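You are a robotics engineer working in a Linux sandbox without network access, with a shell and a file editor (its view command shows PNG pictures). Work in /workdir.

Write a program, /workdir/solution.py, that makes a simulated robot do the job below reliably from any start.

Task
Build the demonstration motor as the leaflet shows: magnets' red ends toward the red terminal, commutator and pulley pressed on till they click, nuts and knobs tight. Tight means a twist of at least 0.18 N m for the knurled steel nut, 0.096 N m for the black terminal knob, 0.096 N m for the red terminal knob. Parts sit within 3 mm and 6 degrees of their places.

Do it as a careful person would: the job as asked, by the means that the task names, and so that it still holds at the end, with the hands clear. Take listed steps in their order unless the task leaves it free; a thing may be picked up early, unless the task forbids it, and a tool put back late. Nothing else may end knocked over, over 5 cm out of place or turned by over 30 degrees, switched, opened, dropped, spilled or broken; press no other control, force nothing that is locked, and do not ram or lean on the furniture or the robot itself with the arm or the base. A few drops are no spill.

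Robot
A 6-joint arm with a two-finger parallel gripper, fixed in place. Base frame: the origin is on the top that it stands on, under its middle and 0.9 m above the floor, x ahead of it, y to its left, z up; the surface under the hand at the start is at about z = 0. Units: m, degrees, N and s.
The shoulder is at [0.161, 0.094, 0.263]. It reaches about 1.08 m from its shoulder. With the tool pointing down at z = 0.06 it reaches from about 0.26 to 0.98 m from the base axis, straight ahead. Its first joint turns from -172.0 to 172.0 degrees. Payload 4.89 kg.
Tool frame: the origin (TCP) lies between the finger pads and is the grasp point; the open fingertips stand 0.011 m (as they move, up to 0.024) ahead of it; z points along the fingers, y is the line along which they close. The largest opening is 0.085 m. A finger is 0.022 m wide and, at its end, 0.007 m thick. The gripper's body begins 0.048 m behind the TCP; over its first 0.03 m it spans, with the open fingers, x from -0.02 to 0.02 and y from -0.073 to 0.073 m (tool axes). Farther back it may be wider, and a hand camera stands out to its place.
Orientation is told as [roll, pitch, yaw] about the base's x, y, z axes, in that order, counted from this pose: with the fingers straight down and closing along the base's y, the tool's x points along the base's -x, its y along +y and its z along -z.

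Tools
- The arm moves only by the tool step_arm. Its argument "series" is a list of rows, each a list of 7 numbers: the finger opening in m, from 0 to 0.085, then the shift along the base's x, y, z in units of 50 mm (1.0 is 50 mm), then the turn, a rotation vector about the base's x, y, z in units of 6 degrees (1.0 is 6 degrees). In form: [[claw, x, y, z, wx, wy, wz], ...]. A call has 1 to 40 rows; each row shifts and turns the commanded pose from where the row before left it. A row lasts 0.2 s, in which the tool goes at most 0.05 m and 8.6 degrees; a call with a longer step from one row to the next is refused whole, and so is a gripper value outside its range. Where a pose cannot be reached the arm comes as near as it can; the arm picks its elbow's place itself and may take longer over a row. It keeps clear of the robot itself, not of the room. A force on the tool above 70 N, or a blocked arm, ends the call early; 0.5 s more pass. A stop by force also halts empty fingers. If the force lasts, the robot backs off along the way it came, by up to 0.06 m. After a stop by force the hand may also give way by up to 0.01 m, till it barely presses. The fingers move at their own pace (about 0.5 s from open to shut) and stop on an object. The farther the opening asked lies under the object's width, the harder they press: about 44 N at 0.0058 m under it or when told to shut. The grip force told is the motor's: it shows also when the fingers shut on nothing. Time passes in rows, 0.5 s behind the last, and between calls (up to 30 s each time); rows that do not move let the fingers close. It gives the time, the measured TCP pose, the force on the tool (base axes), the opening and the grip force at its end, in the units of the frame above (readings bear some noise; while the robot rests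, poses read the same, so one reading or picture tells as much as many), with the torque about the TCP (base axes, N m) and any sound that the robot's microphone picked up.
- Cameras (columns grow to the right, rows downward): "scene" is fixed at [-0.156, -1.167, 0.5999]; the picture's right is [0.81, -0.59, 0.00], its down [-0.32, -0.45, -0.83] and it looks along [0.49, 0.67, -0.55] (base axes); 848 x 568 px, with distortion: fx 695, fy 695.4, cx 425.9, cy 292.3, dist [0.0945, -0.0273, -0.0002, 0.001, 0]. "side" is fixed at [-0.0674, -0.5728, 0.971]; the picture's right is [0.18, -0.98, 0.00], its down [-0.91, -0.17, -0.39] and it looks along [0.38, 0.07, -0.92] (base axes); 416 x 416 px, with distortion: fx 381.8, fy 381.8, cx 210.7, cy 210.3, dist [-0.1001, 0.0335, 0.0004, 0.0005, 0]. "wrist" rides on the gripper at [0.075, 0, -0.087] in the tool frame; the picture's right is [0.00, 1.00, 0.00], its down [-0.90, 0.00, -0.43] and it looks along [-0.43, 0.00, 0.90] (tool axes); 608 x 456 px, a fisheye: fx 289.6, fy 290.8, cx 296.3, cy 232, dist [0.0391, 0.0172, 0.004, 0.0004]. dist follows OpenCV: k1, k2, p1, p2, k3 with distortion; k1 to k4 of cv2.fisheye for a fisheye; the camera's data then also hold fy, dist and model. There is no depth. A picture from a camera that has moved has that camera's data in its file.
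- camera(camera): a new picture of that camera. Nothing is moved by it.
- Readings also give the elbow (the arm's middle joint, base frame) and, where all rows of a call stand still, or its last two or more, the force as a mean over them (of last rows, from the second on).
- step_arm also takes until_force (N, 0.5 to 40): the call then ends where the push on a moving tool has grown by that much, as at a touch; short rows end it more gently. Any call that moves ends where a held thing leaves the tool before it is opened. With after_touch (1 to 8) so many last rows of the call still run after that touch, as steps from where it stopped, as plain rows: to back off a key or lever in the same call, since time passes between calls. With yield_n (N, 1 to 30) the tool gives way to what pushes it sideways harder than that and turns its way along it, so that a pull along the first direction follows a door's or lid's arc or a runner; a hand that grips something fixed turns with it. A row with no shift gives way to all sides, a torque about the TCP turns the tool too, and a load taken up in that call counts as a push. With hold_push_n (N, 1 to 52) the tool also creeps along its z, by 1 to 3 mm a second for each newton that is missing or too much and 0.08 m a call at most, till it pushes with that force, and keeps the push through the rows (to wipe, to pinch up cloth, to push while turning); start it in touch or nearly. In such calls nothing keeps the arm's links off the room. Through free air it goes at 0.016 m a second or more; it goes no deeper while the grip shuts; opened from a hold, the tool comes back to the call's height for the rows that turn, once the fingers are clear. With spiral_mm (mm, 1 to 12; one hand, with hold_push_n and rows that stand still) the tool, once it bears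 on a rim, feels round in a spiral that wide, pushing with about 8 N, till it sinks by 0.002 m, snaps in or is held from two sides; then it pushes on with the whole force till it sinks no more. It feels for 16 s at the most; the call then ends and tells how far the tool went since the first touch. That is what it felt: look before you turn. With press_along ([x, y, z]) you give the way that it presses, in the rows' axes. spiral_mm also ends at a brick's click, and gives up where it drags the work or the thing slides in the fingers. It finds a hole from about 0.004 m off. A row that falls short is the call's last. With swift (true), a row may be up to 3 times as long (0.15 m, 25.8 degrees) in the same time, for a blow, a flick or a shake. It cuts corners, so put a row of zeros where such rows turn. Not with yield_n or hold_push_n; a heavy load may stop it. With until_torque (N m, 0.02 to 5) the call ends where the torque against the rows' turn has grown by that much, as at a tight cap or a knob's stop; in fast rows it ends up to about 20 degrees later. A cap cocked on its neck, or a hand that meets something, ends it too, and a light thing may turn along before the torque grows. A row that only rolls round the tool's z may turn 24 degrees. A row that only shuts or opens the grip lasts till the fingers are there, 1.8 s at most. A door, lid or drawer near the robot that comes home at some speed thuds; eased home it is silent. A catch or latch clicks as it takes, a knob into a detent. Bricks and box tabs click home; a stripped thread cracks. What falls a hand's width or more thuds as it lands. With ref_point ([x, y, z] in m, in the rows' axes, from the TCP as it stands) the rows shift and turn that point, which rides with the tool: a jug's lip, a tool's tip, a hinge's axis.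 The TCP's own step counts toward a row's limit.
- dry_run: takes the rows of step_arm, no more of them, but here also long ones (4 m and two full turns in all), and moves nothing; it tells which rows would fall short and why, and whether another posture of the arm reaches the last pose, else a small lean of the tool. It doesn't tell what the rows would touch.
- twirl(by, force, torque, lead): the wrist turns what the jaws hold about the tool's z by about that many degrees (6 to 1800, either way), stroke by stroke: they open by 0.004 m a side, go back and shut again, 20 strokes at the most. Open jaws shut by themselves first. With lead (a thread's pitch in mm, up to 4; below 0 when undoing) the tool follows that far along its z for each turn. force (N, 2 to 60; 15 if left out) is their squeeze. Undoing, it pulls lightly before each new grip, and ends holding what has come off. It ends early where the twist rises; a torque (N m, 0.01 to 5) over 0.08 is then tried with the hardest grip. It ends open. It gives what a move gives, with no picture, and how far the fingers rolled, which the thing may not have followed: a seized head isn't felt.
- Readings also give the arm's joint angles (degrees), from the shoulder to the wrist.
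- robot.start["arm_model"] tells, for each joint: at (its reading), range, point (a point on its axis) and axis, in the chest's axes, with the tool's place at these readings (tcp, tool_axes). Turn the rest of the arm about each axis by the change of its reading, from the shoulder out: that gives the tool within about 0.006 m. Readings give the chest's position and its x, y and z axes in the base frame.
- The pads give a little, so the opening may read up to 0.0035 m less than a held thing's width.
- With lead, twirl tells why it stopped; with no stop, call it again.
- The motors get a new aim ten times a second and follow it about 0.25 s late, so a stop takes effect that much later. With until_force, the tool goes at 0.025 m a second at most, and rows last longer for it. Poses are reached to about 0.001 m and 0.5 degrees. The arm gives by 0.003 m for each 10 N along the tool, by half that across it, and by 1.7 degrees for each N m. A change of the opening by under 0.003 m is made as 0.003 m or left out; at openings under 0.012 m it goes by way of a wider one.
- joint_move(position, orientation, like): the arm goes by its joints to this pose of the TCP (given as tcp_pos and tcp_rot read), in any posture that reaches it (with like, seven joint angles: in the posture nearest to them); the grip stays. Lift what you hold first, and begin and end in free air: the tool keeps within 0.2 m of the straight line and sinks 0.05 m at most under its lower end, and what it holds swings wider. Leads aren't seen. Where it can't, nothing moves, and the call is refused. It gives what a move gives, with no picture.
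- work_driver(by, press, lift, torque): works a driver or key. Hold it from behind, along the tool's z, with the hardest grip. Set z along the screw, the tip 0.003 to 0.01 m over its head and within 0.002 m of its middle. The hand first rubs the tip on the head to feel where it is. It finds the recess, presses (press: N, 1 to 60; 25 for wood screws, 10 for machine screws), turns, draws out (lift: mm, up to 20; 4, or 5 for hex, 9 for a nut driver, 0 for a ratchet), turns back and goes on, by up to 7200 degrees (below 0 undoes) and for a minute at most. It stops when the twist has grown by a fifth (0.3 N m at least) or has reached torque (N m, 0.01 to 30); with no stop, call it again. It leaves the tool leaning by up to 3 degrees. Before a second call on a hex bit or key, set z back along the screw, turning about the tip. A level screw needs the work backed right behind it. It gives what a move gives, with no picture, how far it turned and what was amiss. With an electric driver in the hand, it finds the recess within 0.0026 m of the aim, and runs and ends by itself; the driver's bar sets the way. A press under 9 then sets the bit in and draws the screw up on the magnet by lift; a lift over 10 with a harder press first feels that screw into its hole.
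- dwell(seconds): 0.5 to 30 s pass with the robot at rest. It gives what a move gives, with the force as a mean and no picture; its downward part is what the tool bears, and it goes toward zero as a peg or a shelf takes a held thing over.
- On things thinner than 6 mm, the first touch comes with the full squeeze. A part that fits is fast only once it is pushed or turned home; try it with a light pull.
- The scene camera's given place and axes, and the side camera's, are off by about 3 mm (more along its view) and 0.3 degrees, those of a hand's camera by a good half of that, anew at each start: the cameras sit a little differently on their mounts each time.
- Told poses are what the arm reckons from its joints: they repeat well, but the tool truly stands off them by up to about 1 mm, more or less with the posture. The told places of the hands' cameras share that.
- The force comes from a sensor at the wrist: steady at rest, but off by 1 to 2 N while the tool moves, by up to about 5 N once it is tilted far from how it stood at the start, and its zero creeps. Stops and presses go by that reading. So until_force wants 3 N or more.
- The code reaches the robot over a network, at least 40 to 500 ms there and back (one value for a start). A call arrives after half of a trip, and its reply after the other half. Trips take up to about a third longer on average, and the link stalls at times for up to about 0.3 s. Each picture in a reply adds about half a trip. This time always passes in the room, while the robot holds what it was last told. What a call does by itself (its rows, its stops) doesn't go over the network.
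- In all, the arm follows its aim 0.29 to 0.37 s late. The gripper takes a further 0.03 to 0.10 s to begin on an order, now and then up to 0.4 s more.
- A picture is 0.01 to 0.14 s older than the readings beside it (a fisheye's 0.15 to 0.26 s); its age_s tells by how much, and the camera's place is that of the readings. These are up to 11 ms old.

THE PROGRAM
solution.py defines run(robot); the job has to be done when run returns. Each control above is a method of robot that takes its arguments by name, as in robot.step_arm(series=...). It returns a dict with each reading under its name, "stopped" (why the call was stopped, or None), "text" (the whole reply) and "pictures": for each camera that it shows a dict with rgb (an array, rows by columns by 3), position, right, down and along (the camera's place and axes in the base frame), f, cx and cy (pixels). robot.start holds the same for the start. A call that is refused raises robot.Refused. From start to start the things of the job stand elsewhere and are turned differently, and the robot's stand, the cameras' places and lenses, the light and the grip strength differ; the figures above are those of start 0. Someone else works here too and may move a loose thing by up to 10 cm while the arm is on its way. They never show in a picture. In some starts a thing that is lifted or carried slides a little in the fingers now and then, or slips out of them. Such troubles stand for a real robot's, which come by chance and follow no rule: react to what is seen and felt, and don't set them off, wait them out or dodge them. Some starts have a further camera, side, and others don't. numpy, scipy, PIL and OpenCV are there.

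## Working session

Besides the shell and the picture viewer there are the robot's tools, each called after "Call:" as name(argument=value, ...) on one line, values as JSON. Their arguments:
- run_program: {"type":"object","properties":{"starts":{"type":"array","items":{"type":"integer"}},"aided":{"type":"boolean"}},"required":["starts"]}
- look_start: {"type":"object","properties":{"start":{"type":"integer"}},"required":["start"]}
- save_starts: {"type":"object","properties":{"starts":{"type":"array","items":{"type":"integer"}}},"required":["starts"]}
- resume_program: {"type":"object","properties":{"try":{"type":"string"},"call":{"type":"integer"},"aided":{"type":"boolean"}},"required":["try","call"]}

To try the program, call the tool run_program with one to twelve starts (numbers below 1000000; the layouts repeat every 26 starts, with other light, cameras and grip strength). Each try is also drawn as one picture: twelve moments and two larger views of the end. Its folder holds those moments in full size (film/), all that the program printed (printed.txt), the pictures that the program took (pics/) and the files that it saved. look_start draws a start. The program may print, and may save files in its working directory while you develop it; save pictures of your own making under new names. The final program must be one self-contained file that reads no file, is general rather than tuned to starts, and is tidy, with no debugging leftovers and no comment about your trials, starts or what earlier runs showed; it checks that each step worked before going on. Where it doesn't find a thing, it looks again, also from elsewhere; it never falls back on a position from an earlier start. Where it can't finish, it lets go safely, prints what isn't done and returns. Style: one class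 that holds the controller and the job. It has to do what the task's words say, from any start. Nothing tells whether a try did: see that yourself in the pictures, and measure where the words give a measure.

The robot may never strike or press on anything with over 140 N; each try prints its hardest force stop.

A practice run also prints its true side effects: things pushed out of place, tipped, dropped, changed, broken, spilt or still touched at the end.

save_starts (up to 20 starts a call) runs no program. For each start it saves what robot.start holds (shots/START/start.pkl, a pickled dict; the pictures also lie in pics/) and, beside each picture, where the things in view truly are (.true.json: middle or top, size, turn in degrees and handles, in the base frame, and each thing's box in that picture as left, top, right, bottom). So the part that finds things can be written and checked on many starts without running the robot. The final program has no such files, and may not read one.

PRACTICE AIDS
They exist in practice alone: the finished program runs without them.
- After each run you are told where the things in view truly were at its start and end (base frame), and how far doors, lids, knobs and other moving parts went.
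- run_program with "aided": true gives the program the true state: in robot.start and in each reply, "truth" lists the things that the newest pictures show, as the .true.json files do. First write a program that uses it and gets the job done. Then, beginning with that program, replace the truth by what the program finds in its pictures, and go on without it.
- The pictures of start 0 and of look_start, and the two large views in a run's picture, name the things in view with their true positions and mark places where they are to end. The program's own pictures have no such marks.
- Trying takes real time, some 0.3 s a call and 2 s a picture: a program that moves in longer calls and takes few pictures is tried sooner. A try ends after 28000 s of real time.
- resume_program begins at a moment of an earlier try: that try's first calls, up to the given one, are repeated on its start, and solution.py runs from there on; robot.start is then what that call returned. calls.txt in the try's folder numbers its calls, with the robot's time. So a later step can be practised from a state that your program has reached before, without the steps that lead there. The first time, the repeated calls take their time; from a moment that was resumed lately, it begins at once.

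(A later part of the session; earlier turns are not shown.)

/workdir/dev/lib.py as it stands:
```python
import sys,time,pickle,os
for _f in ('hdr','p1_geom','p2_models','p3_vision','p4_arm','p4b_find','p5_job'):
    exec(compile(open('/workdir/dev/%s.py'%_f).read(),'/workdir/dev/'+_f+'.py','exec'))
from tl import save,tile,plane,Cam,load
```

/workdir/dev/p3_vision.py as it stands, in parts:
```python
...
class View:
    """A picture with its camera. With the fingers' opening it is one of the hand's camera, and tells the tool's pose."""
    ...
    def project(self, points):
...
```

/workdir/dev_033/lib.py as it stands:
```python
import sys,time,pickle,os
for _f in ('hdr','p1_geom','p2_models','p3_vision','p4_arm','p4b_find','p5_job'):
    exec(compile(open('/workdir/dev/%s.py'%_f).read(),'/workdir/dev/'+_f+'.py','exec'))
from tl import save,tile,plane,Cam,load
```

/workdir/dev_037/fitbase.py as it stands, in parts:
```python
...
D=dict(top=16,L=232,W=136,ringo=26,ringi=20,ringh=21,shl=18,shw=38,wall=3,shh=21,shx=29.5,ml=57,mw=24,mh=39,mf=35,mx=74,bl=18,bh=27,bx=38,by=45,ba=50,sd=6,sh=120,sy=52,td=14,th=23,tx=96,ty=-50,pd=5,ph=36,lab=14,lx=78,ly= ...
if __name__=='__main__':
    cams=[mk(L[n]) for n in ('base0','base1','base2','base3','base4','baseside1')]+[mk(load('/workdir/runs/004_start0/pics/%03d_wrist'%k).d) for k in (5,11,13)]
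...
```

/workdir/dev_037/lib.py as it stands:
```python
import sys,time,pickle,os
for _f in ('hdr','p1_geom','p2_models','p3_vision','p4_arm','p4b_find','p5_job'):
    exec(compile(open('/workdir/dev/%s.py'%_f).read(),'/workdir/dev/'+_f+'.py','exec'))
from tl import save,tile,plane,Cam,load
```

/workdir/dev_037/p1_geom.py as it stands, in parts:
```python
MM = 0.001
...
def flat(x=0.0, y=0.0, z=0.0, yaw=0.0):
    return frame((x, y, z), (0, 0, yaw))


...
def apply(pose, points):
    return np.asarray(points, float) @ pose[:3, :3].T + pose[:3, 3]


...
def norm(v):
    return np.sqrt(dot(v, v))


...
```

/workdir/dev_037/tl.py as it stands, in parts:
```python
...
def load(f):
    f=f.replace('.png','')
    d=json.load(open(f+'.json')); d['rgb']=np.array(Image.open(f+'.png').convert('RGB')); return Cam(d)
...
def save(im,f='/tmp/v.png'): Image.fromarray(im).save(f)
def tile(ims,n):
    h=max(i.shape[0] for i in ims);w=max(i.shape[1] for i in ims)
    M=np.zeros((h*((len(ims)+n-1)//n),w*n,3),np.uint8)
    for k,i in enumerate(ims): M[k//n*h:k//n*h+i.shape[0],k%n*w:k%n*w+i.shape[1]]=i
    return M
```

View /tmp/ends.png

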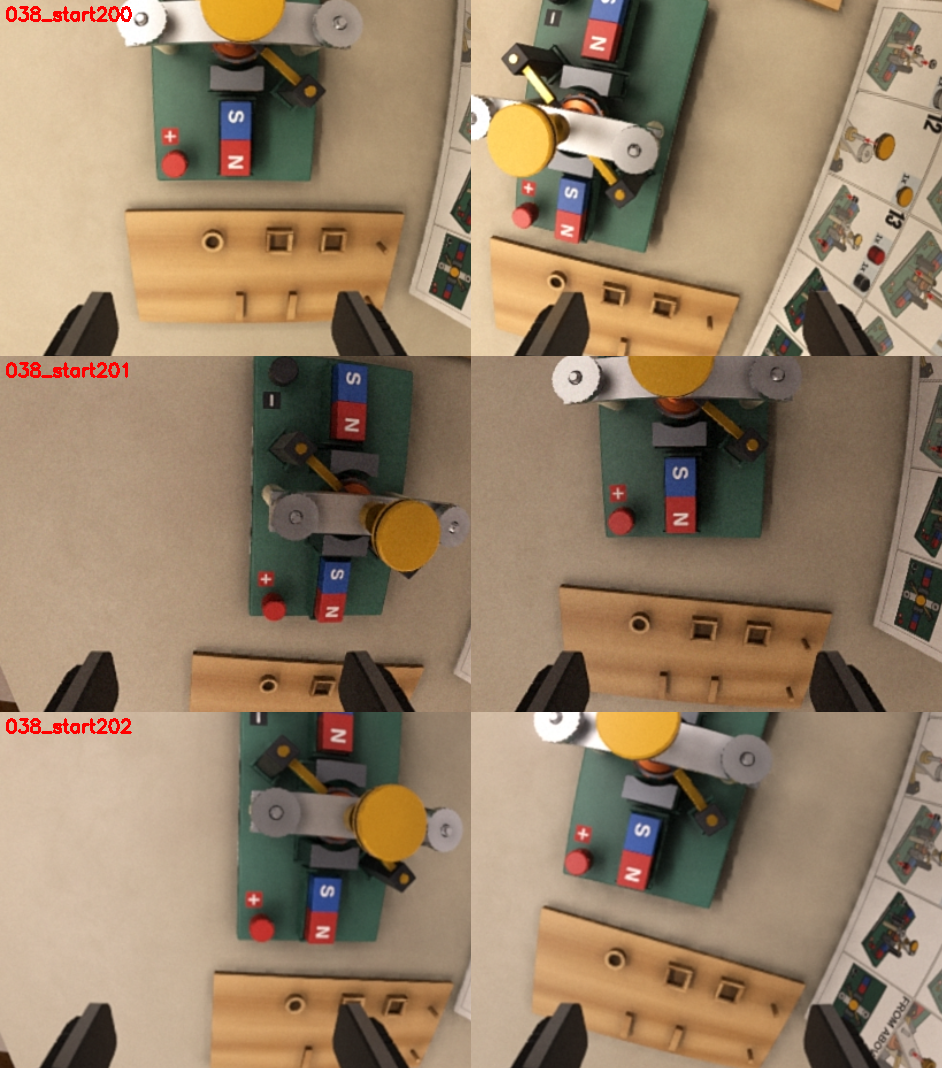

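Call:
run_program(starts=[204,205,206,207])

```text
start 204: the program ran to its end; ended at 1591 s after 599 calls; force stops 0; side effects: none; picture: runs/039_start204/film.png
truly, at the start (base frame, m): bearing cup middle [0.538, -0.456, 0.01], turned -62.0 degrees; wound rotor middle [0.578, 0.081, 0.059], turned -142.0 degrees; pole shoe middle [0.456, 0.003, 0.008], turned 149.0 degrees; bar magnet middle [0.458, -0.141, 0.017], turned -118.0 degrees; brush holder middle [0.813, -0.361, 0.043], turned 132.0 degrees; bridge pillar middle [0.843, -0.315, 0.048], turned -48.0 degrees; pole shoe middle [0.688, -0.2, 0.023], turned 134.0 degrees; bar magnet middle [0.517, -0.084, 0.017], turned 64.0 degrees; brush holder middle [0.773, -0.397, 0.043], turned 132.0 degrees; bridge pillar middle [0.887, -0.364, 0.048], turned -48.0 degrees; bearing bridge middle [0.806, -0.445, 0.022], turned -48.0 degrees; flanged bush middle [0.932, -0.443, 0.009], turned -158.0 degrees; copper commutator middle [0.306, -0.396, 0.008], turned 70.0 degrees; knurled steel nut middle [0.582, -0.481, 0.007], turned 140.0 degrees; black terminal knob middle [0.509, -0.378, 0.009], turned -179.0 degrees; knurled steel nut middle [0.62, -0.553, 0.007], turned -60.0 degrees
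truly, at the end (base frame, m): bearing cup middle [0.605, -0.278, 0.03], turned -12.0 degrees; wound rotor middle [0.605, -0.278, 0.083], turned -174.0 degrees; pole shoe middle [0.584, -0.256, 0.043], turned 135.0 degrees; bar magnet middle [0.658, -0.331, 0.046], turned -45.0 degrees; brush holder middle [0.566, -0.281, 0.054], turned -175.0 degrees; bridge pillar middle [0.642, -0.241, 0.059], turned -95.0 degrees; pole shoe middle [0.626, -0.3, 0.043], turned -45.0 degrees; bar magnet middle [0.553, -0.225, 0.046], turned -45.0 degrees; brush holder middle [0.645, -0.275, 0.054], turned 5.0 degrees; bridge pillar middle [0.569, -0.314, 0.059], turned -105.0 degrees; bearing bridge middle [0.605, -0.278, 0.101], turned -45.0 degrees; flanged bush middle [0.605, -0.279, 0.107], turned -171.0 degrees; copper commutator middle [0.605, -0.278, 0.08], turned 127.0 degrees; knurled steel nut middle [0.569, -0.315, 0.112], turned 110.0 degrees; black terminal knob middle [0.504, -0.244, 0.037], turned 169.0 degrees; knurled steel nut middle [0.642, -0.241, 0.112], turned -75.0 degrees
  132 s  bearing cup: done
  201 s  first pole shoe: done
  201 s  moving the pole shoe to where it can be taken better
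  247 s  moving the pole shoe to where it can be taken better
  333 s  second pole shoe: done
  366 s  first magnet: done
  410 s  second magnet: done
  449 s  rotor: done
  520 s  commutator: done
  560 s  first brush holder: done
  599 s  second brush holder: done
  638 s  first pillar: done
  672 s  second pillar: done
  730 s  bridge: done
  779 s  flanged bush: done
  937 s  first nut: done
 1103 s  second nut: done
 1160 s  pulley: done
 1379 s  red knob: done
 1568 s  black knob: done
 1591 s  the motor is built

start 205: the program ran to its end; ended at 1501 s after 648 calls; force stops 0; side effects: none; picture: runs/039_start205/film.png
truly, at the start (base frame, m): bearing cup middle [0.381, -0.353, 0.019], turned 165.0 degrees; wound rotor middle [0.204, -0.449, 0.068], turned 176.0 degrees; pole shoe middle [0.374, -0.559, 0.023], turned 157.0 degrees; bar magnet middle [0.281, -0.375, 0.017], turned 0.0 degrees; brush holder middle [0.329, -0.818, 0.043], turned 90.0 degrees; bridge pillar middle [0.382, -0.804, 0.048], turned -90.0 degrees; pole shoe middle [0.312, -0.318, 0.008], turned -4.0 degrees; bar magnet middle [0.361, -0.688, 0.008], turned 0.0 degrees; brush holder middle [0.275, -0.818, 0.043], turned 90.0 degrees; bridge pillar middle [0.382, -0.87, 0.048], turned -90.0 degrees; bearing bridge middle [0.267, -0.875, 0.022], turned -90.0 degrees; flanged bush middle [0.103, -0.635, 0.009], turned 66.0 degrees; copper commutator middle [0.059, -0.449, 0.008], turned 110.0 degrees; knurled steel nut middle [0.069, -0.871, 0.007], turned -69.0 degrees; black terminal knob middle [0.063, -0.61, 0.009], turned 6.0 degrees; knurled steel nut middle [0.393, -0.735, 0.007], turned 73.0 degrees
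truly, at the end (base frame, m): bearing cup middle [0.232, -0.624, 0.03], turned -177.0 degrees; wound rotor middle [0.232, -0.625, 0.083], turned 172.0 degrees; pole shoe middle [0.232, -0.654, 0.043], turned -89.0 degrees; bar magnet middle [0.232, -0.549, 0.046], turned -90.0 degrees; brush holder middle [0.202, -0.598, 0.054], turned 140.0 degrees; bridge pillar middle [0.284, -0.625, 0.059], turned -137.0 degrees; pole shoe middle [0.232, -0.594, 0.043], turned 89.0 degrees; bar magnet middle [0.231, -0.699, 0.046], turned -91.0 degrees; brush holder middle [0.261, -0.65, 0.054], turned -40.0 degrees; bridge pillar middle [0.18, -0.624, 0.059], turned -126.0 degrees; bearing bridge middle [0.232, -0.624, 0.101], turned -90.0 degrees; flanged bush middle [0.232, -0.625, 0.107], turned 15.0 degrees; copper commutator middle [0.232, -0.625, 0.08], turned 6.0 degrees; knurled steel nut middle [0.18, -0.624, 0.112], turned -103.0 degrees; black terminal knob middle [0.184, -0.528, 0.037], turned 17.0 degrees; knurled steel nut middle [0.284, -0.624, 0.112], turned 34.0 degrees
  107 s  the bearing cup slipped out of the fingers
  146 s  bearing cup: done
  197 s  first pole shoe: done
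  197 s  moving the pole shoe to where it can be taken better
  264 s  second pole shoe: done
  294 s  first magnet: done
  332 s  second magnet: done
  364 s  rotor: done
  414 s  commutator: done
  448 s  first brush holder: done
  481 s  second brush holder: done
  514 s  first pillar: done
  543 s  second pillar: done
  578 s  taking the bridge: the fingers didn't close on it as they should
  592 s  moving the bridge to where it can be taken better
  673 s  bridge: done
  714 s  flanged bush: done
  729 s  the knurled nut slipped out of the fingers
  885 s  first nut: done
 1024 s  second nut: done
 1041 s  moving the pulley to where it can be taken better
 1129 s  pulley: done
 1306 s  red knob: done
 1482 s  black knob: done
 1501 s  the motor is built

start 206: the program ran to its end; ended at 2270 s after 977 calls; force stops 0; side effects: none; picture: runs/039_start206/film.png
truly, at the start (base frame, m): bearing cup middle [0.581, -0.073, 0.019], turned 159.0 degrees; wound rotor middle [0.499, -0.052, 0.059], turned 126.0 degrees; pole shoe middle [0.578, 0.062, 0.023], turned -170.0 degrees; bar magnet middle [0.403, -0.371, 0.008], turned 145.0 degrees; brush holder middle [0.836, -0.376, 0.043], turned 138.0 degrees; bridge pillar middle [0.861, -0.327, 0.048], turned -42.0 degrees; pole shoe middle [0.44, -0.342, 0.023], turned -155.0 degrees; bar magnet middle [0.74, -0.216, 0.008], turned -58.0 degrees; brush holder middle [0.799, -0.416, 0.043], turned 138.0 degrees; bridge pillar middle [0.91, -0.371, 0.048], turned -42.0 degrees; bearing bridge middle [0.836, -0.46, 0.022], turned -42.0 degrees; flanged bush middle [0.827, -0.317, 0.018], turned -131.0 degrees; copper commutator middle [0.308, -0.373, 0.008], turned -159.0 degrees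; knurled steel nut middle [0.624, -0.445, 0.007], turned -88.0 degrees; black terminal knob middle [1.006, -0.422, 0.009], turned -15.0 degrees; knurled steel nut middle [0.909, -0.505, 0.007], turned -175.0 degrees
truly, at the end (base frame, m): bearing cup middle [0.641, -0.312, 0.03], turned -159.0 degrees; wound rotor middle [0.641, -0.313, 0.083], turned 103.0 degrees; pole shoe middle [0.619, -0.291, 0.043], turned 136.0 degrees; bar magnet middle [0.588, -0.259, 0.046], turned -45.0 degrees; brush holder middle [0.602, -0.316, 0.054], turned -175.0 degrees; bridge pillar middle [0.677, -0.275, 0.059], turned -75.0 degrees; pole shoe middle [0.662, -0.332, 0.043], turned -45.0 degrees; bar magnet middle [0.694, -0.365, 0.046], turned -45.0 degrees; brush holder middle [0.68, -0.308, 0.054], turned 5.0 degrees; bridge pillar middle [0.604, -0.349, 0.059], turned -110.0 degrees; bearing bridge middle [0.641, -0.312, 0.101], turned -45.0 degrees; flanged bush middle [0.641, -0.312, 0.107], turned -126.0 degrees; copper commutator middle [0.641, -0.312, 0.08], turned -58.0 degrees; knurled steel nut middle [0.677, -0.275, 0.112], turned -177.0 degrees; black terminal knob middle [1.006, -0.422, 0.009], turned -15.0 degrees; knurled steel nut middle [0.625, -0.345, 0.027], turned -98.0 degrees
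  111 s  bearing cup: done
  142 s  first pole shoe: done
  169 s  second pole shoe: done
  193 s  first magnet: done
  241 s  second magnet: done
  272 s  rotor: done
  329 s  commutator: done
  361 s  first brush holder: done
  400 s  second brush holder: done
  467 s  first pillar: done
  494 s  second pillar: done
  528 s  bridge: done
  567 s  flanged bush: done
  709 s  first nut: done
  725 s  the knurled nut slipped out of the fingers
  736 s  moving the knurled nut into the open with a fingertip
  778 s  no way found to take the knurled nut to its place
  792 s  moving the knurled nut into the open with a fingertip
  835 s  no way found to take the knurled nut to its place
  850 s  moving the knurled nut into the open with a fingertip
  850 s  the arm has no way there
  890 s  moving the knurled nut into the open with a fingertip
  932 s  no way found to take the knurled nut to its place
  946 s  moving the knurled nut into the open with a fingertip
  990 s  no way found to take the knurled nut to its place
 1006 s  moving the knurled nut to where it can be taken better
 1024 s  something isn't where it was
 1064 s  moving the knurled nut to where it can be taken better
 1080 s  something isn't where it was
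 1146 s  no way found to take the knurled nut to its place
 1258 s  no knurled nut was found
 1399 s  no knurled nut was found
 1472 s  no way found to take the knurled nut to its place
 1514 s  moving the knurled nut into the open with a fingertip
 1556 s  no way found to take the knurled nut to its place
 1710 s  no knurled nut was found
 1814 s  no knurled nut was found
 1917 s  no knurled nut was found
 2020 s  no knurled nut was found
 2123 s  no knurled nut was found
 2226 s  no knurled nut was found
 2244 s  moving the knurled nut to where it can be taken better
 2266 s  something isn't where it was
 2266 s  giving up: too many setbacks
 2270 s  not done: second nut, pulley, red knob, black knob

start 207: the program ran to its end; ended at 1405 s after 588 calls; force stops 0; side effects: none; picture: runs/039_start207/film.png
truly, at the start (base frame, m): bearing cup middle [0.367, -0.706, 0.01], turned 114.0 degrees; wound rotor middle [0.048, -0.524, 0.059], turned 145.0 degrees; pole shoe middle [0.133, -0.387, 0.032], turned 66.0 degrees; bar magnet middle [0.023, -0.624, 0.008], turned 106.0 degrees; brush holder middle [0.329, -0.818, 0.043], turned 90.0 degrees; bridge pillar middle [0.382, -0.804, 0.048], turned -90.0 degrees; pole shoe middle [0.015, -0.395, 0.023], turned 152.0 degrees; bar magnet middle [0.313, -0.436, 0.017], turned 70.0 degrees; brush holder middle [0.275, -0.818, 0.043], turned 90.0 degrees; bridge pillar middle [0.382, -0.87, 0.048], turned -90.0 degrees; bearing bridge middle [0.267, -0.875, 0.022], turned -90.0 degrees; flanged bush middle [0.247, -0.971, 0.009], turned -13.0 degrees; copper commutator middle [0.069, -0.738, 0.008], turned -120.0 degrees; knurled steel nut middle [0.179, -0.976, 0.007], turned -109.0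 degrees; black terminal knob middle [0.442, -0.318, 0.009], turned 9.0 degrees; knurled steel nut middle [0.085, -0.929, 0.007], turned -12.0 degrees
truly, at the end (base frame, m): bearing cup middle [0.232, -0.624, 0.03], turned 144.0 degrees; wound rotor middle [0.231, -0.624, 0.083], turned 82.0 degrees; pole shoe middle [0.232, -0.655, 0.043], turned -90.0 degrees; bar magnet middle [0.232, -0.549, 0.046], turned -90.0 degrees; brush holder middle [0.202, -0.599, 0.054], turned 140.0 degrees; bridge pillar middle [0.284, -0.625, 0.059], turned -137.0 degrees; pole shoe middle [0.232, -0.594, 0.043], turned 90.0 degrees; bar magnet middle [0.231, -0.699, 0.046], turned -90.0 degrees; brush holder middle [0.262, -0.65, 0.054], turned -40.0 degrees; bridge pillar middle [0.18, -0.624, 0.059], turned -149.0 degrees; bearing bridge middle [0.231, -0.624, 0.101], turned -90.0 degrees; flanged bush middle [0.231, -0.624, 0.107], turned -19.0 degrees; copper commutator middle [0.231, -0.624, 0.08], turned -74.0 degrees; knurled steel nut middle [0.18, -0.624, 0.112], turned -159.0 degrees; black terminal knob middle [0.184, -0.528, 0.037], turned -23.0 degrees; knurled steel nut middle [0.284, -0.625, 0.112], turned -40.0 degrees
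  117 s  bearing cup: done
  150 s  first pole shoe: done
  150 s  moving the pole shoe to where it can be taken better
  228 s  second pole shoe: done
  281 s  the first magnet didn't go in
  301 s  first magnet: done
  343 s  second magnet: done
  375 s  rotor: done
  437 s  commutator: done
  482 s  first brush holder: done
  516 s  second brush holder: done
  550 s  first pillar: done
  580 s  second pillar: done
  618 s  bridge: done
  663 s  flanged bush: done
  814 s  first nut: done
  958 s  second nut: done
 1009 s  pulley: done
 1209 s  red knob: done
 1385 s  black knob: done
 1404 s  the motor is built
```

```bash
cd /workdir; md5sum solution.py; awk '$2>705 && $2<1090' runs/039_start206/calls.txt | tr '\n' ';' | cut -c1-6000; echo; ls runs/039_start206/pics | grep png | sort -n | tr '\n' ' ' | cut -c1-5000; cat dev/rl.py dev/vp.py dev/tnudge.py dev/x6.py
```

```text
1b0579242c48783e0bdc71811e9f18ad  solution.py
336 706.5 s twirl;337 707.7 s step_arm;338 709.0 s step_arm;339 709.1 s camera;340 709.5 s camera;341 710.9 s dry_run;342 716.8 s step_arm;343 716.9 s camera;344 720.3 s step_arm;345 721.7 s step_arm;346 721.8 s camera;347 724.9 s step_arm;348 727.8 s step_arm;349 727.9 s camera;350 730.5 s step_arm;351 730.6 s camera;352 733.2 s step_arm;353 733.3 s camera;354 735.9 s step_arm;355 736.0 s camera;356 771.2 s step_arm;357 774.7 s step_arm;358 776.1 s step_arm;359 778.4 s step_arm;360 784.0 s step_arm;361 784.1 s camera;362 786.8 s step_arm;363 786.8 s camera;364 789.7 s step_arm;365 789.8 s camera;366 792.2 s step_arm;367 792.3 s camera;368 827.6 s step_arm;369 831.2 s step_arm;370 832.5 s step_arm;371 834.7 s step_arm;372 840.7 s step_arm;373 840.8 s camera;374 844.2 s step_arm;375 844.3 s camera;376 847.3 s step_arm;377 847.4 s camera;378 849.8 s step_arm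;379 849.9 s camera;380 881.9 s step_arm;381 882.0 s camera;382 884.6 s step_arm;383 884.7 s camera;384 887.5 s step_arm;385 887.6 s camera;386 890.0 s step_arm;387 890.1 s camera;388 920.2 s dry_run;389 924.6 s step_arm;390 928.1 s step_arm;391 929.8 s step_arm;392 932.1 s step_arm;393 937.0 s step_arm;394 937.0 s camera;395 940.3 s step_arm;396 940.4 s camera;397 943.6 s step_arm;398 943.7 s camera;399 946.1 s step_arm;400 946.2 s camera;401 982.4 s step_arm;402 986.0 s step_arm;403 987.3 s step_arm;404 989.6 s step_arm;405 996.8 s step_arm;406 996.9 s camera;407 999.5 s step_arm;408 999.6 s camera;409 1002.6 s step_arm;410 1002.7 s camera;411 1005.8 s step_arm;412 1005.9 s camera;413 1024.3 s step_arm;414 1024.4 s camera;415 1028.5 s step_arm;416 1028.6 s camera;417 1031.2 s step_arm;418 1031.2 s camera;419 1033.9 s step_arm;420 1034.0 s camera;421 1036.6 s step_arm;422 1036.7 s camera;423 1055.9 s step_arm;424 1056.0 s camera;425 1058.7 s step_arm;426 1058.8 s camera;427 1061.6 s step_arm;428 1061.7 s camera;429 1064.3 s step_arm;430 1064.4 s camera;431 1080.0 s step_arm;432 1080.1 s camera;433 1083.8 s step_arm;434 1083.9 s camera;435 1086.5 s step_arm;436 1086.6 s camera;437 1089.2 s step_arm;438 1089.3 s camera;

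000_scene.png 000_side.png 000_wrist.png 002_wrist.png 005_wrist.png 007_wrist.png 010_wrist.png 012_wrist.png 015_wrist.png 018_wrist.png 020_wrist.png 023_wrist.png 025_wrist.png 028_wrist.png 030_wrist.png 033_wrist.png 035_wrist.png 038_wrist.png 041_wrist.png 045_wrist.png 047_wrist.png 051_wrist.png 055_wrist.png 058_wrist.png 061_wrist.png 064_wrist.png 067_wrist.png 070_wrist.png 074_wrist.png 077_wrist.png 080_wrist.png 083_wrist.png 086_wrist.png 089_wrist.png 092_wrist.png 097_wrist.png 099_wrist.png 103_wrist.png 105_wrist.png 108_wrist.png 112_wrist.png 115_wrist.png 118_wrist.png 121_wrist.png 124_wrist.png 127_wrist.png 130_wrist.png 135_wrist.png 138_wrist.png 141_wrist.png 144_wrist.png 146_wrist.png 149_wrist.png 153_wrist.png 156_wrist.png 158_wrist.png 160_wrist.png 163_wrist.png 165_wrist.png 167_wrist.png 170_wrist.png 174_wrist.png 176_wrist.png 178_wrist.png 183_wrist.png 195_wrist.png 198_wrist.png 201_wrist.png 203_wrist.png 206_wrist.png 210_wrist.png 215_wrist.png 217_wrist.png 220_wrist.png 223_wrist.png 226_wrist.png 229_wrist.png 234_wrist.png 239_wrist.png 241_wrist.png 243_wrist.png 245_wrist.png 248_wrist.png 250_wrist.png 252_wrist.png 255_wrist.png 257_wrist.png 259_wrist.png 262_wrist.png 265_wrist.png 269_wrist.png 272_wrist.png 274_wrist.png 277_wrist.png 281_wrist.png 284_wrist.png 287_wrist.png 289_wrist.png 292_wrist.png 296_wrist.png 298_wrist.png 300_wrist.png 305_wrist.png 308_wrist.png 310_wrist.png 314_wrist.png 317_wrist.png 319_wrist.png 321_wrist.png 326_wrist.png 330_wrist.png 333_wrist.png 336_wrist.png 339_wrist.png 342_wrist.png 345_wrist.png 348_wrist.png 381_wrist.png 382_wrist.png 386_wrist.png 389_wrist.png 392_wrist.png 394_wrist.png 396_wrist.png 398_wrist.png 405_wrist.png 407_wrist.png 409_wrist.png 411_wrist.png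 418_wrist.png 420_wrist.png 422_wrist.png 424_wrist.png 427_wrist.png 429_wrist.png 431_wrist.png 433_wrist.png 441_wrist.png 443_wrist.png 445_wrist.png 447_wrist.png 454_wrist.png 456_wrist.png 458_wrist.png 460_wrist.png 462_wrist.png 464_wrist.png 466_wrist.png 468_wrist.png 471_wrist.png 473_wrist.png 475_wrist.png 477_wrist.png 479_wrist.png 481_wrist.png 483_wrist.png 485_wrist.png 487_wrist.png 490_wrist.png 492_wrist.png 494_wrist.png 496_wrist.png 498_wrist.png 500_wrist.png 502_wrist.png 504_wrist.png 506_wrist.png 509_wrist.png 511_wrist.png 513_wrist.png 515_wrist.png 517_wrist.png 519_wrist.png 521_wrist.png 523_wrist.png 525_wrist.png 527_wrist.png 529_wrist.png 531_wrist.png 533_wrist.png 535_wrist.png 537_wrist.png 539_wrist.png 541_wrist.png 543_wrist.png 546_wrist.png 548_wrist.png 550_wrist.png 552_wrist.png 554_wrist.png 556_wrist.png 558_wrist.png 560_wrist.png 562_wrist.png 564_wrist.png 566_wrist.png 568_wrist.png 570_wrist.png 572_wrist.png 574_wrist.png 576_wrist.png 578_wrist.png 581_wrist.png 583_wrist.png 585_wrist.png 587_wrist.png 589_wrist.png 591_wrist.png 593_wrist.png 595_wrist.png 597_wrist.png 599_wrist.png 601_wrist.png 603_wrist.png 605_wrist.png 607_wrist.png 609_wrist.png 611_wrist.png 613_wrist.png 615_wrist.png 617_wrist.png 620_wrist.png 622_wrist.png 624_wrist.png 626_wrist.png 628_wrist.png 630_wrist.png 632_wrist.png 634_wrist.png 636_wrist.png 638_wrist.png 640_wrist.png 642_wrist.png 644_wrist.png 646_wrist.png 648_wrist.png 650_wrist.png 652_wrist.png 654_wrist.png 656_wrist.png 658_wrist.png 661_wrist.png 663_wrist.png 665_wrist.png 667_wrist.png 669_wrist.png 671_wrist.png 673_wrist.png 675_wrist.png 677_wrist.png 684_wrist.png 686_wrist.png 688_wrist.png 690_wrist.png 692_wrist.png 694_wrist.png 696_wrist.png 698_wrist.png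 700_wrist.png 702_wrist.png 704_wrist.png 706_wrist.png 708_wrist.png 711_wrist.png 713_wrist.png 715_wrist.png 717_wrist.png 719_wrist.png 721_wrist.png 723_wrist.png 725_wrist.png 727_wrist.png 729_wrist.png 731_wrist.png 733_wrist.png 735_wrist.png 737_wrist.png 739_wrist.png 741_wrist.png 743_wrist.png 745_wrist.png 747_wrist.png 749_wrist.png 751_wrist.png 753_wrist.png 756_wrist.png 758_wrist.png 760_wrist.png 762_wrist.png 764_wrist.png 766_wrist.png 768_wrist.png 770_wrist.png 772_wrist.png 774_wrist.png 776_wrist.png 778_wrist.png 780_wrist.png 782_wrist.png 784_wrist.png 786_wrist.png 788_wrist.png 790_wrist.png 792_wrist.png 794_wrist.png 796_wrist.png 798_wrist.png 800_wrist.png 802_wrist.png 804_wrist.png 807_wrist.png 809_wrist.png 811_wrist.png 813_wrist.png 815_wrist.png 817_wrist.png 819_wrist.png 821_wrist.png 823_wrist.png 825_wrist.png 827_wrist.png 829_wrist.png 831_wrist.png 833_wrist.png 835_wrist.png 837_wrist.png 839_wrist.png 841_wrist.png 843_wrist.png 845_wrist.png 847_wrist.png 849_wrist.png 851_wrist.png 853_wrist.png 855_wrist.png 858_wrist.png 860_wrist.png 862_wrist.png 864_wrist.png 866_wrist.png 868_wrist.png 870_wrist.png 872_wrist.png 874_wrist.png 876_wrist.png 878_wrist.png 880_wrist.png 882_wrist.png 884_wrist.png 886_wrist.png 888_wrist.png 890_wrist.png 892_wrist.png 894_wrist.png 896_wrist.png 898_wrist.png 900_wrist.png 902
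from lib import *
import glob,json
from PIL import Image
np.set_printoptions(precision=2,suppress=True,linewidth=200)
KN={k.name:k for k in PARTS+[BASE,LEAFLET,PLAIN_TRAY,FITTED_TRAY,RACK,PEDESTAL]}
class Run:
    def __init__(s,name):
        s.d=glob.glob('/workdir/runs/*'+name)[-1] if not os.path.isdir('/workdir/runs/'+name) else '/workdir/runs/'+name
        s.S={p['n']:p for p in pickle.load(open(s.d+'/states.pkl','rb'))}; s.files=sorted(glob.glob(s.d+'/pics/*wrist*.png'),key=lambda f:int(os.path.basename(f).split('_')[0]))
        s.off=len(s.files)-max(s.S)
    def view(s,n):
        p=s.S[n]; pic=dict(p['meta'],rgb=np.array(Image.open(s.files[n-1+s.off]).convert('RGB'))); v=View(pic,p['width']); v.picture=pic; v.mount(p['mount']); v.balance(p['table']); return v
    def bench(s,n):
        b=Bench(); b.fixtures=[]; T=[Thing(KN[k] if k else MotorBuilder.UNSEEN,P) for k,P in s.S[n]['things']]
        for t in T:
            if t.kind is BASE: b.base=t
            elif t.kind in PARTS: (b.built if any(st.kind is t.kind and norm((t.middle-Thing(t.kind,b.base.pose@st.pose).middle)[:2])<.008 for st in leaflet_steps()) else b.loose).append(t)
            else: b.fixtures.append(t)
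        return b
    def held(s,n):
        h=s.S[n]['held']; return h and Thing(KN[h[0]],h[1])
    def M(s,n):
        class R: pass
        r=R(); T=s.S[n]['tool']; r.start=dict(tcp_pos=T[:3,3],tcp_rot=Rotation.from_matrix((T@HAND_DOWN)[:3,:3]).as_euler('xyz',degrees=True),width=s.S[n]['width'],time=0); M=MotorBuilder(r); M.bench=s.bench(n); M.mount=s.S[n]['mount']; M.table=s.S[n]['table']; return M
    def show(s,n,around=None,size=None,z=1.5):
        v=s.view(n); b=s.bench(n); T=[t for t in b.things() if t.kind and t.kind is not PEDESTAL]+[s.held(n)]*bool(s.held(n))
        if around is None: lo=np.zeros(2); dim=tuple(int(k) for k in v.size*z)
        else: lo=v.project(around)-size/z/2; dim=(size,size)
        im=cv2.warpAffine((255*(v.picture['rgb']/255.)**.75).astype(np.uint8),np.array([[z,0,-lo[0]*z],[0,z,-lo[1]*z]]),dim,flags=cv2.INTER_CUBIC)
        for t in T:
            e=Sighting(t,v,[o for o in T if o is not t],held=True).edges(t.pose,2)
            for p in ((v.project(e[0])-lo)*z if e else []):
                if abs(p).max()<3000: cv2.circle(im,tuple(int(q*16) for q in p),8,(255,0,255),-1,cv2.LINE_AA,4)
        cv2.putText(im,str(n),(4,16),0,.55,(255,255,0),2); return im
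from rl import *
# vp.py RUN x y z(base mm) size_mm n...
r=Run(sys.argv[1]); ims=[]; S=300
for a in sys.argv[6:]:
    n=int(a); v=r.view(n); P=apply(r.bench(n).base.pose,np.array(list(map(float,sys.argv[2:5])))*MM); z=S/(float(sys.argv[5])*MM/norm(P-v.eye)*290)
    lo=v.project(P)-S/2/z; im=cv2.warpAffine((255*(v.picture['rgb']/255.)**.75).astype(np.uint8),np.array([[z,0,-lo[0]*z],[0,z,-lo[1]*z]]),(S,S),flags=cv2.INTER_CUBIC)
    cv2.putText(im,str(n),(4,16),0,.55,(255,255,0),2); ims.append(im)
save(tile(ims,4))
from tdrop import *
for run,k,P,c in pickle.load(open('/tmp/drop_%s.pkl'%sys.argv[1],'rb')):
    if c: continue
    M,part=setup(run,k,P); t0=time.time(); out='%s %s t%.0f:'%(part.kind.name,(apply(inverse(M.bench.base.pose),part.middle)*1000).round(),tilt_of(P))
    for n in range(3):
        p=M.nudge_plan(part)
        if not p: out+=' NO NUDGE (%d ways)'%len(M.ways_out(part)); break
        sh=p.stroke-unit(p.stroke)*.006; part.pose=shifted(part.pose,sh); M.reading['time']+=10
        out+=' [%s open %.0f lean %.0f by %s]'%("top"*p.on_top,p[0]*1000,lean_of(p[1]),(M.bench.base.pose[:3,:3].T@sh*1000).round()[:2]); q=M.staging_plan([part])
        if q: out+=' plan %.0f'%q.cost; break
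    print(out,'%.0fs'%(time.time()-t0),flush=True)
DICE = np.random.default_rng(int(abs(hash(__import__("os").getcwd())) % 100000)); DROPPED = set(); SHARE = 0.9
_send = MotorBuilder.send
def send(self, rows, **options):
    who = [f.name for f in traceback.extract_stack()[-3:-1]]
    if self.held and who == ["insert", "travel"] and self.todo[0].name not in DROPPED and len(rows) <= 40:
        DROPPED.add(self.todo[0].name)
        if DICE.random() < SHARE:
            k = int(DICE.integers(3, len(rows) + 1)); wide = min(self.width + 0.012, 0.085)
            rest = (rows[k:] + self.still(2))[:2]; part, self.held = self.held, None
            _send(self, rows[:k] + [[wide] + r[1:] for r in rest]); self.opening = wide
            part.pose = self.tool @ inverse(self.hold); self.lost.append(part.middle)
            raise Setback(f"DROP {self.todo[0].name} row {k}/{len(rows)} at {inb(self, part.middle)}")
    return _send(self, rows, **options)
MotorBuilder.send = send
MotorBuilder.ATTEMPTS = 7
def run(robot):
    spy = Spy(robot); M = spy.M = MotorBuilder(spy)
    for s in M.steps: s.twist = 0
    M.persist(M.take_stock); fails = 0
    while M.todo and fails < 3:
        try: M.persist(M.advance)
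        except Setback as e:
            step = M.todo.pop(0); M.say("FAILED " + step.name); fails += 1 + 2 * (step.kind in (CUP, ROTOR, PILLAR, BRIDGE))
        except Exception: log(traceback.format_exc()); print(traceback.format_exc()[-900:]); break
    M.withdraw(); spy.snap()
```

View /workdir/runs/039_start206/film.png

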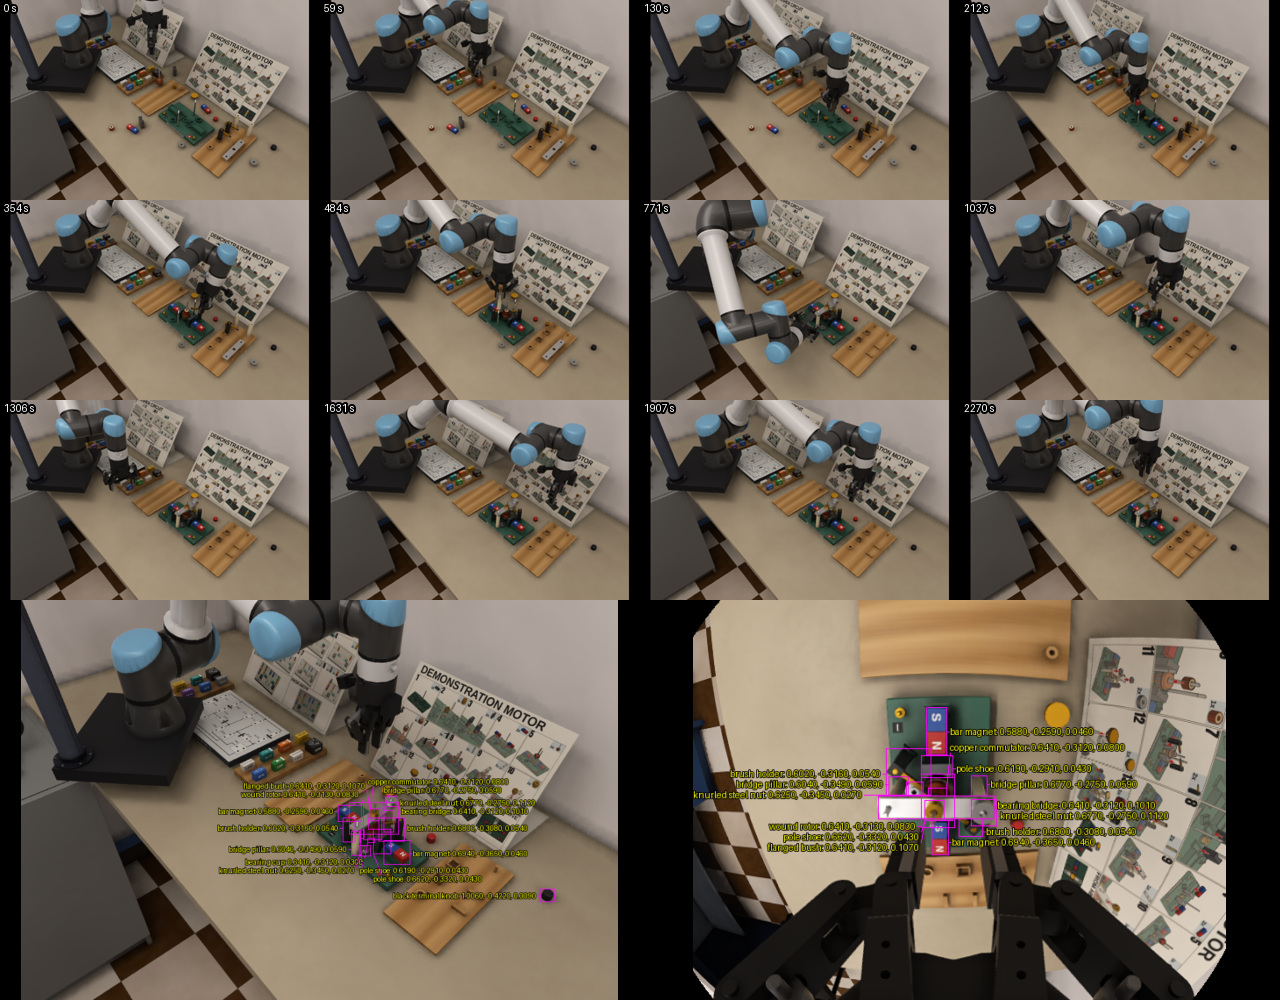

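```bash
cd /workdir/dev; cat ../runs/039_start206/pics/392_wrist.json | cut -c1-700; cat > vf.py <<'E'
# vf.py RUN basex basey yaw  x y z size  n...   (final-build runs: pictures by file number)
from lib import *
import json
from PIL import Image
def fview(run,n,w=.085):
    d=json.load(open('/workdir/runs/%s/pics/%03d_wrist.json'%(run,n))); d=dict(d.get('camera',d) if isinstance(d.get('camera'),dict) else d,rgb=np.array(Image.open('/workdir/runs/%s/pics/%03d_wrist.png'%(run,n)).convert('RGB'))); v=View(d,w); v.picture=d; return v
if __name__=='__main__':
    a=sys.argv; B=flat(float(a[2]),float(a[3]),0,float(a[4])); ims=[]; S=300
    for n in map(int,a[9:]):
        v=fview(a[1],n); P=apply(B,np.array(list(map(float,a[5:8])))*MM); z=S/(float(a[8])*MM/norm(P-v.eye)*290)
        lo=v.project(P)-S/2/z; im=cv2.warpAffine((255*(v.picture['rgb']/255.)**.75).astype(np.uint8),np.array([[z,0,-lo[0]*z],[0,z,-lo[1]*z]]),(S,S),flags=cv2.INTER_CUBIC)
        cv2.putText(im,str(n),(4,16),0,.55,(255,255,0),2); ims.append(im)
    save(tile(ims,4))
E
python3 vf.py 039_start206 0.641 -0.312 -45 15 -40 27 130 392 394 396 398 405 407 409 411 418 420 422 424 441 443 445 447 454 456 458 460
```

```text
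{"position": [0.6219, -0.259, 0.3471], "right": [0.7073, 0.7069, 0.0024], "down": [0.637, -0.6388, 0.4315], "along": [0.3065, -0.3036, -0.9021], "f": 289.6, "cx": 296.3, "cy": 232.0, "fy": 290.8, "dist": [0.0391, 0.0172, 0.004, 0.0004], "model": "fisheye", "age_s": 0.243}
```

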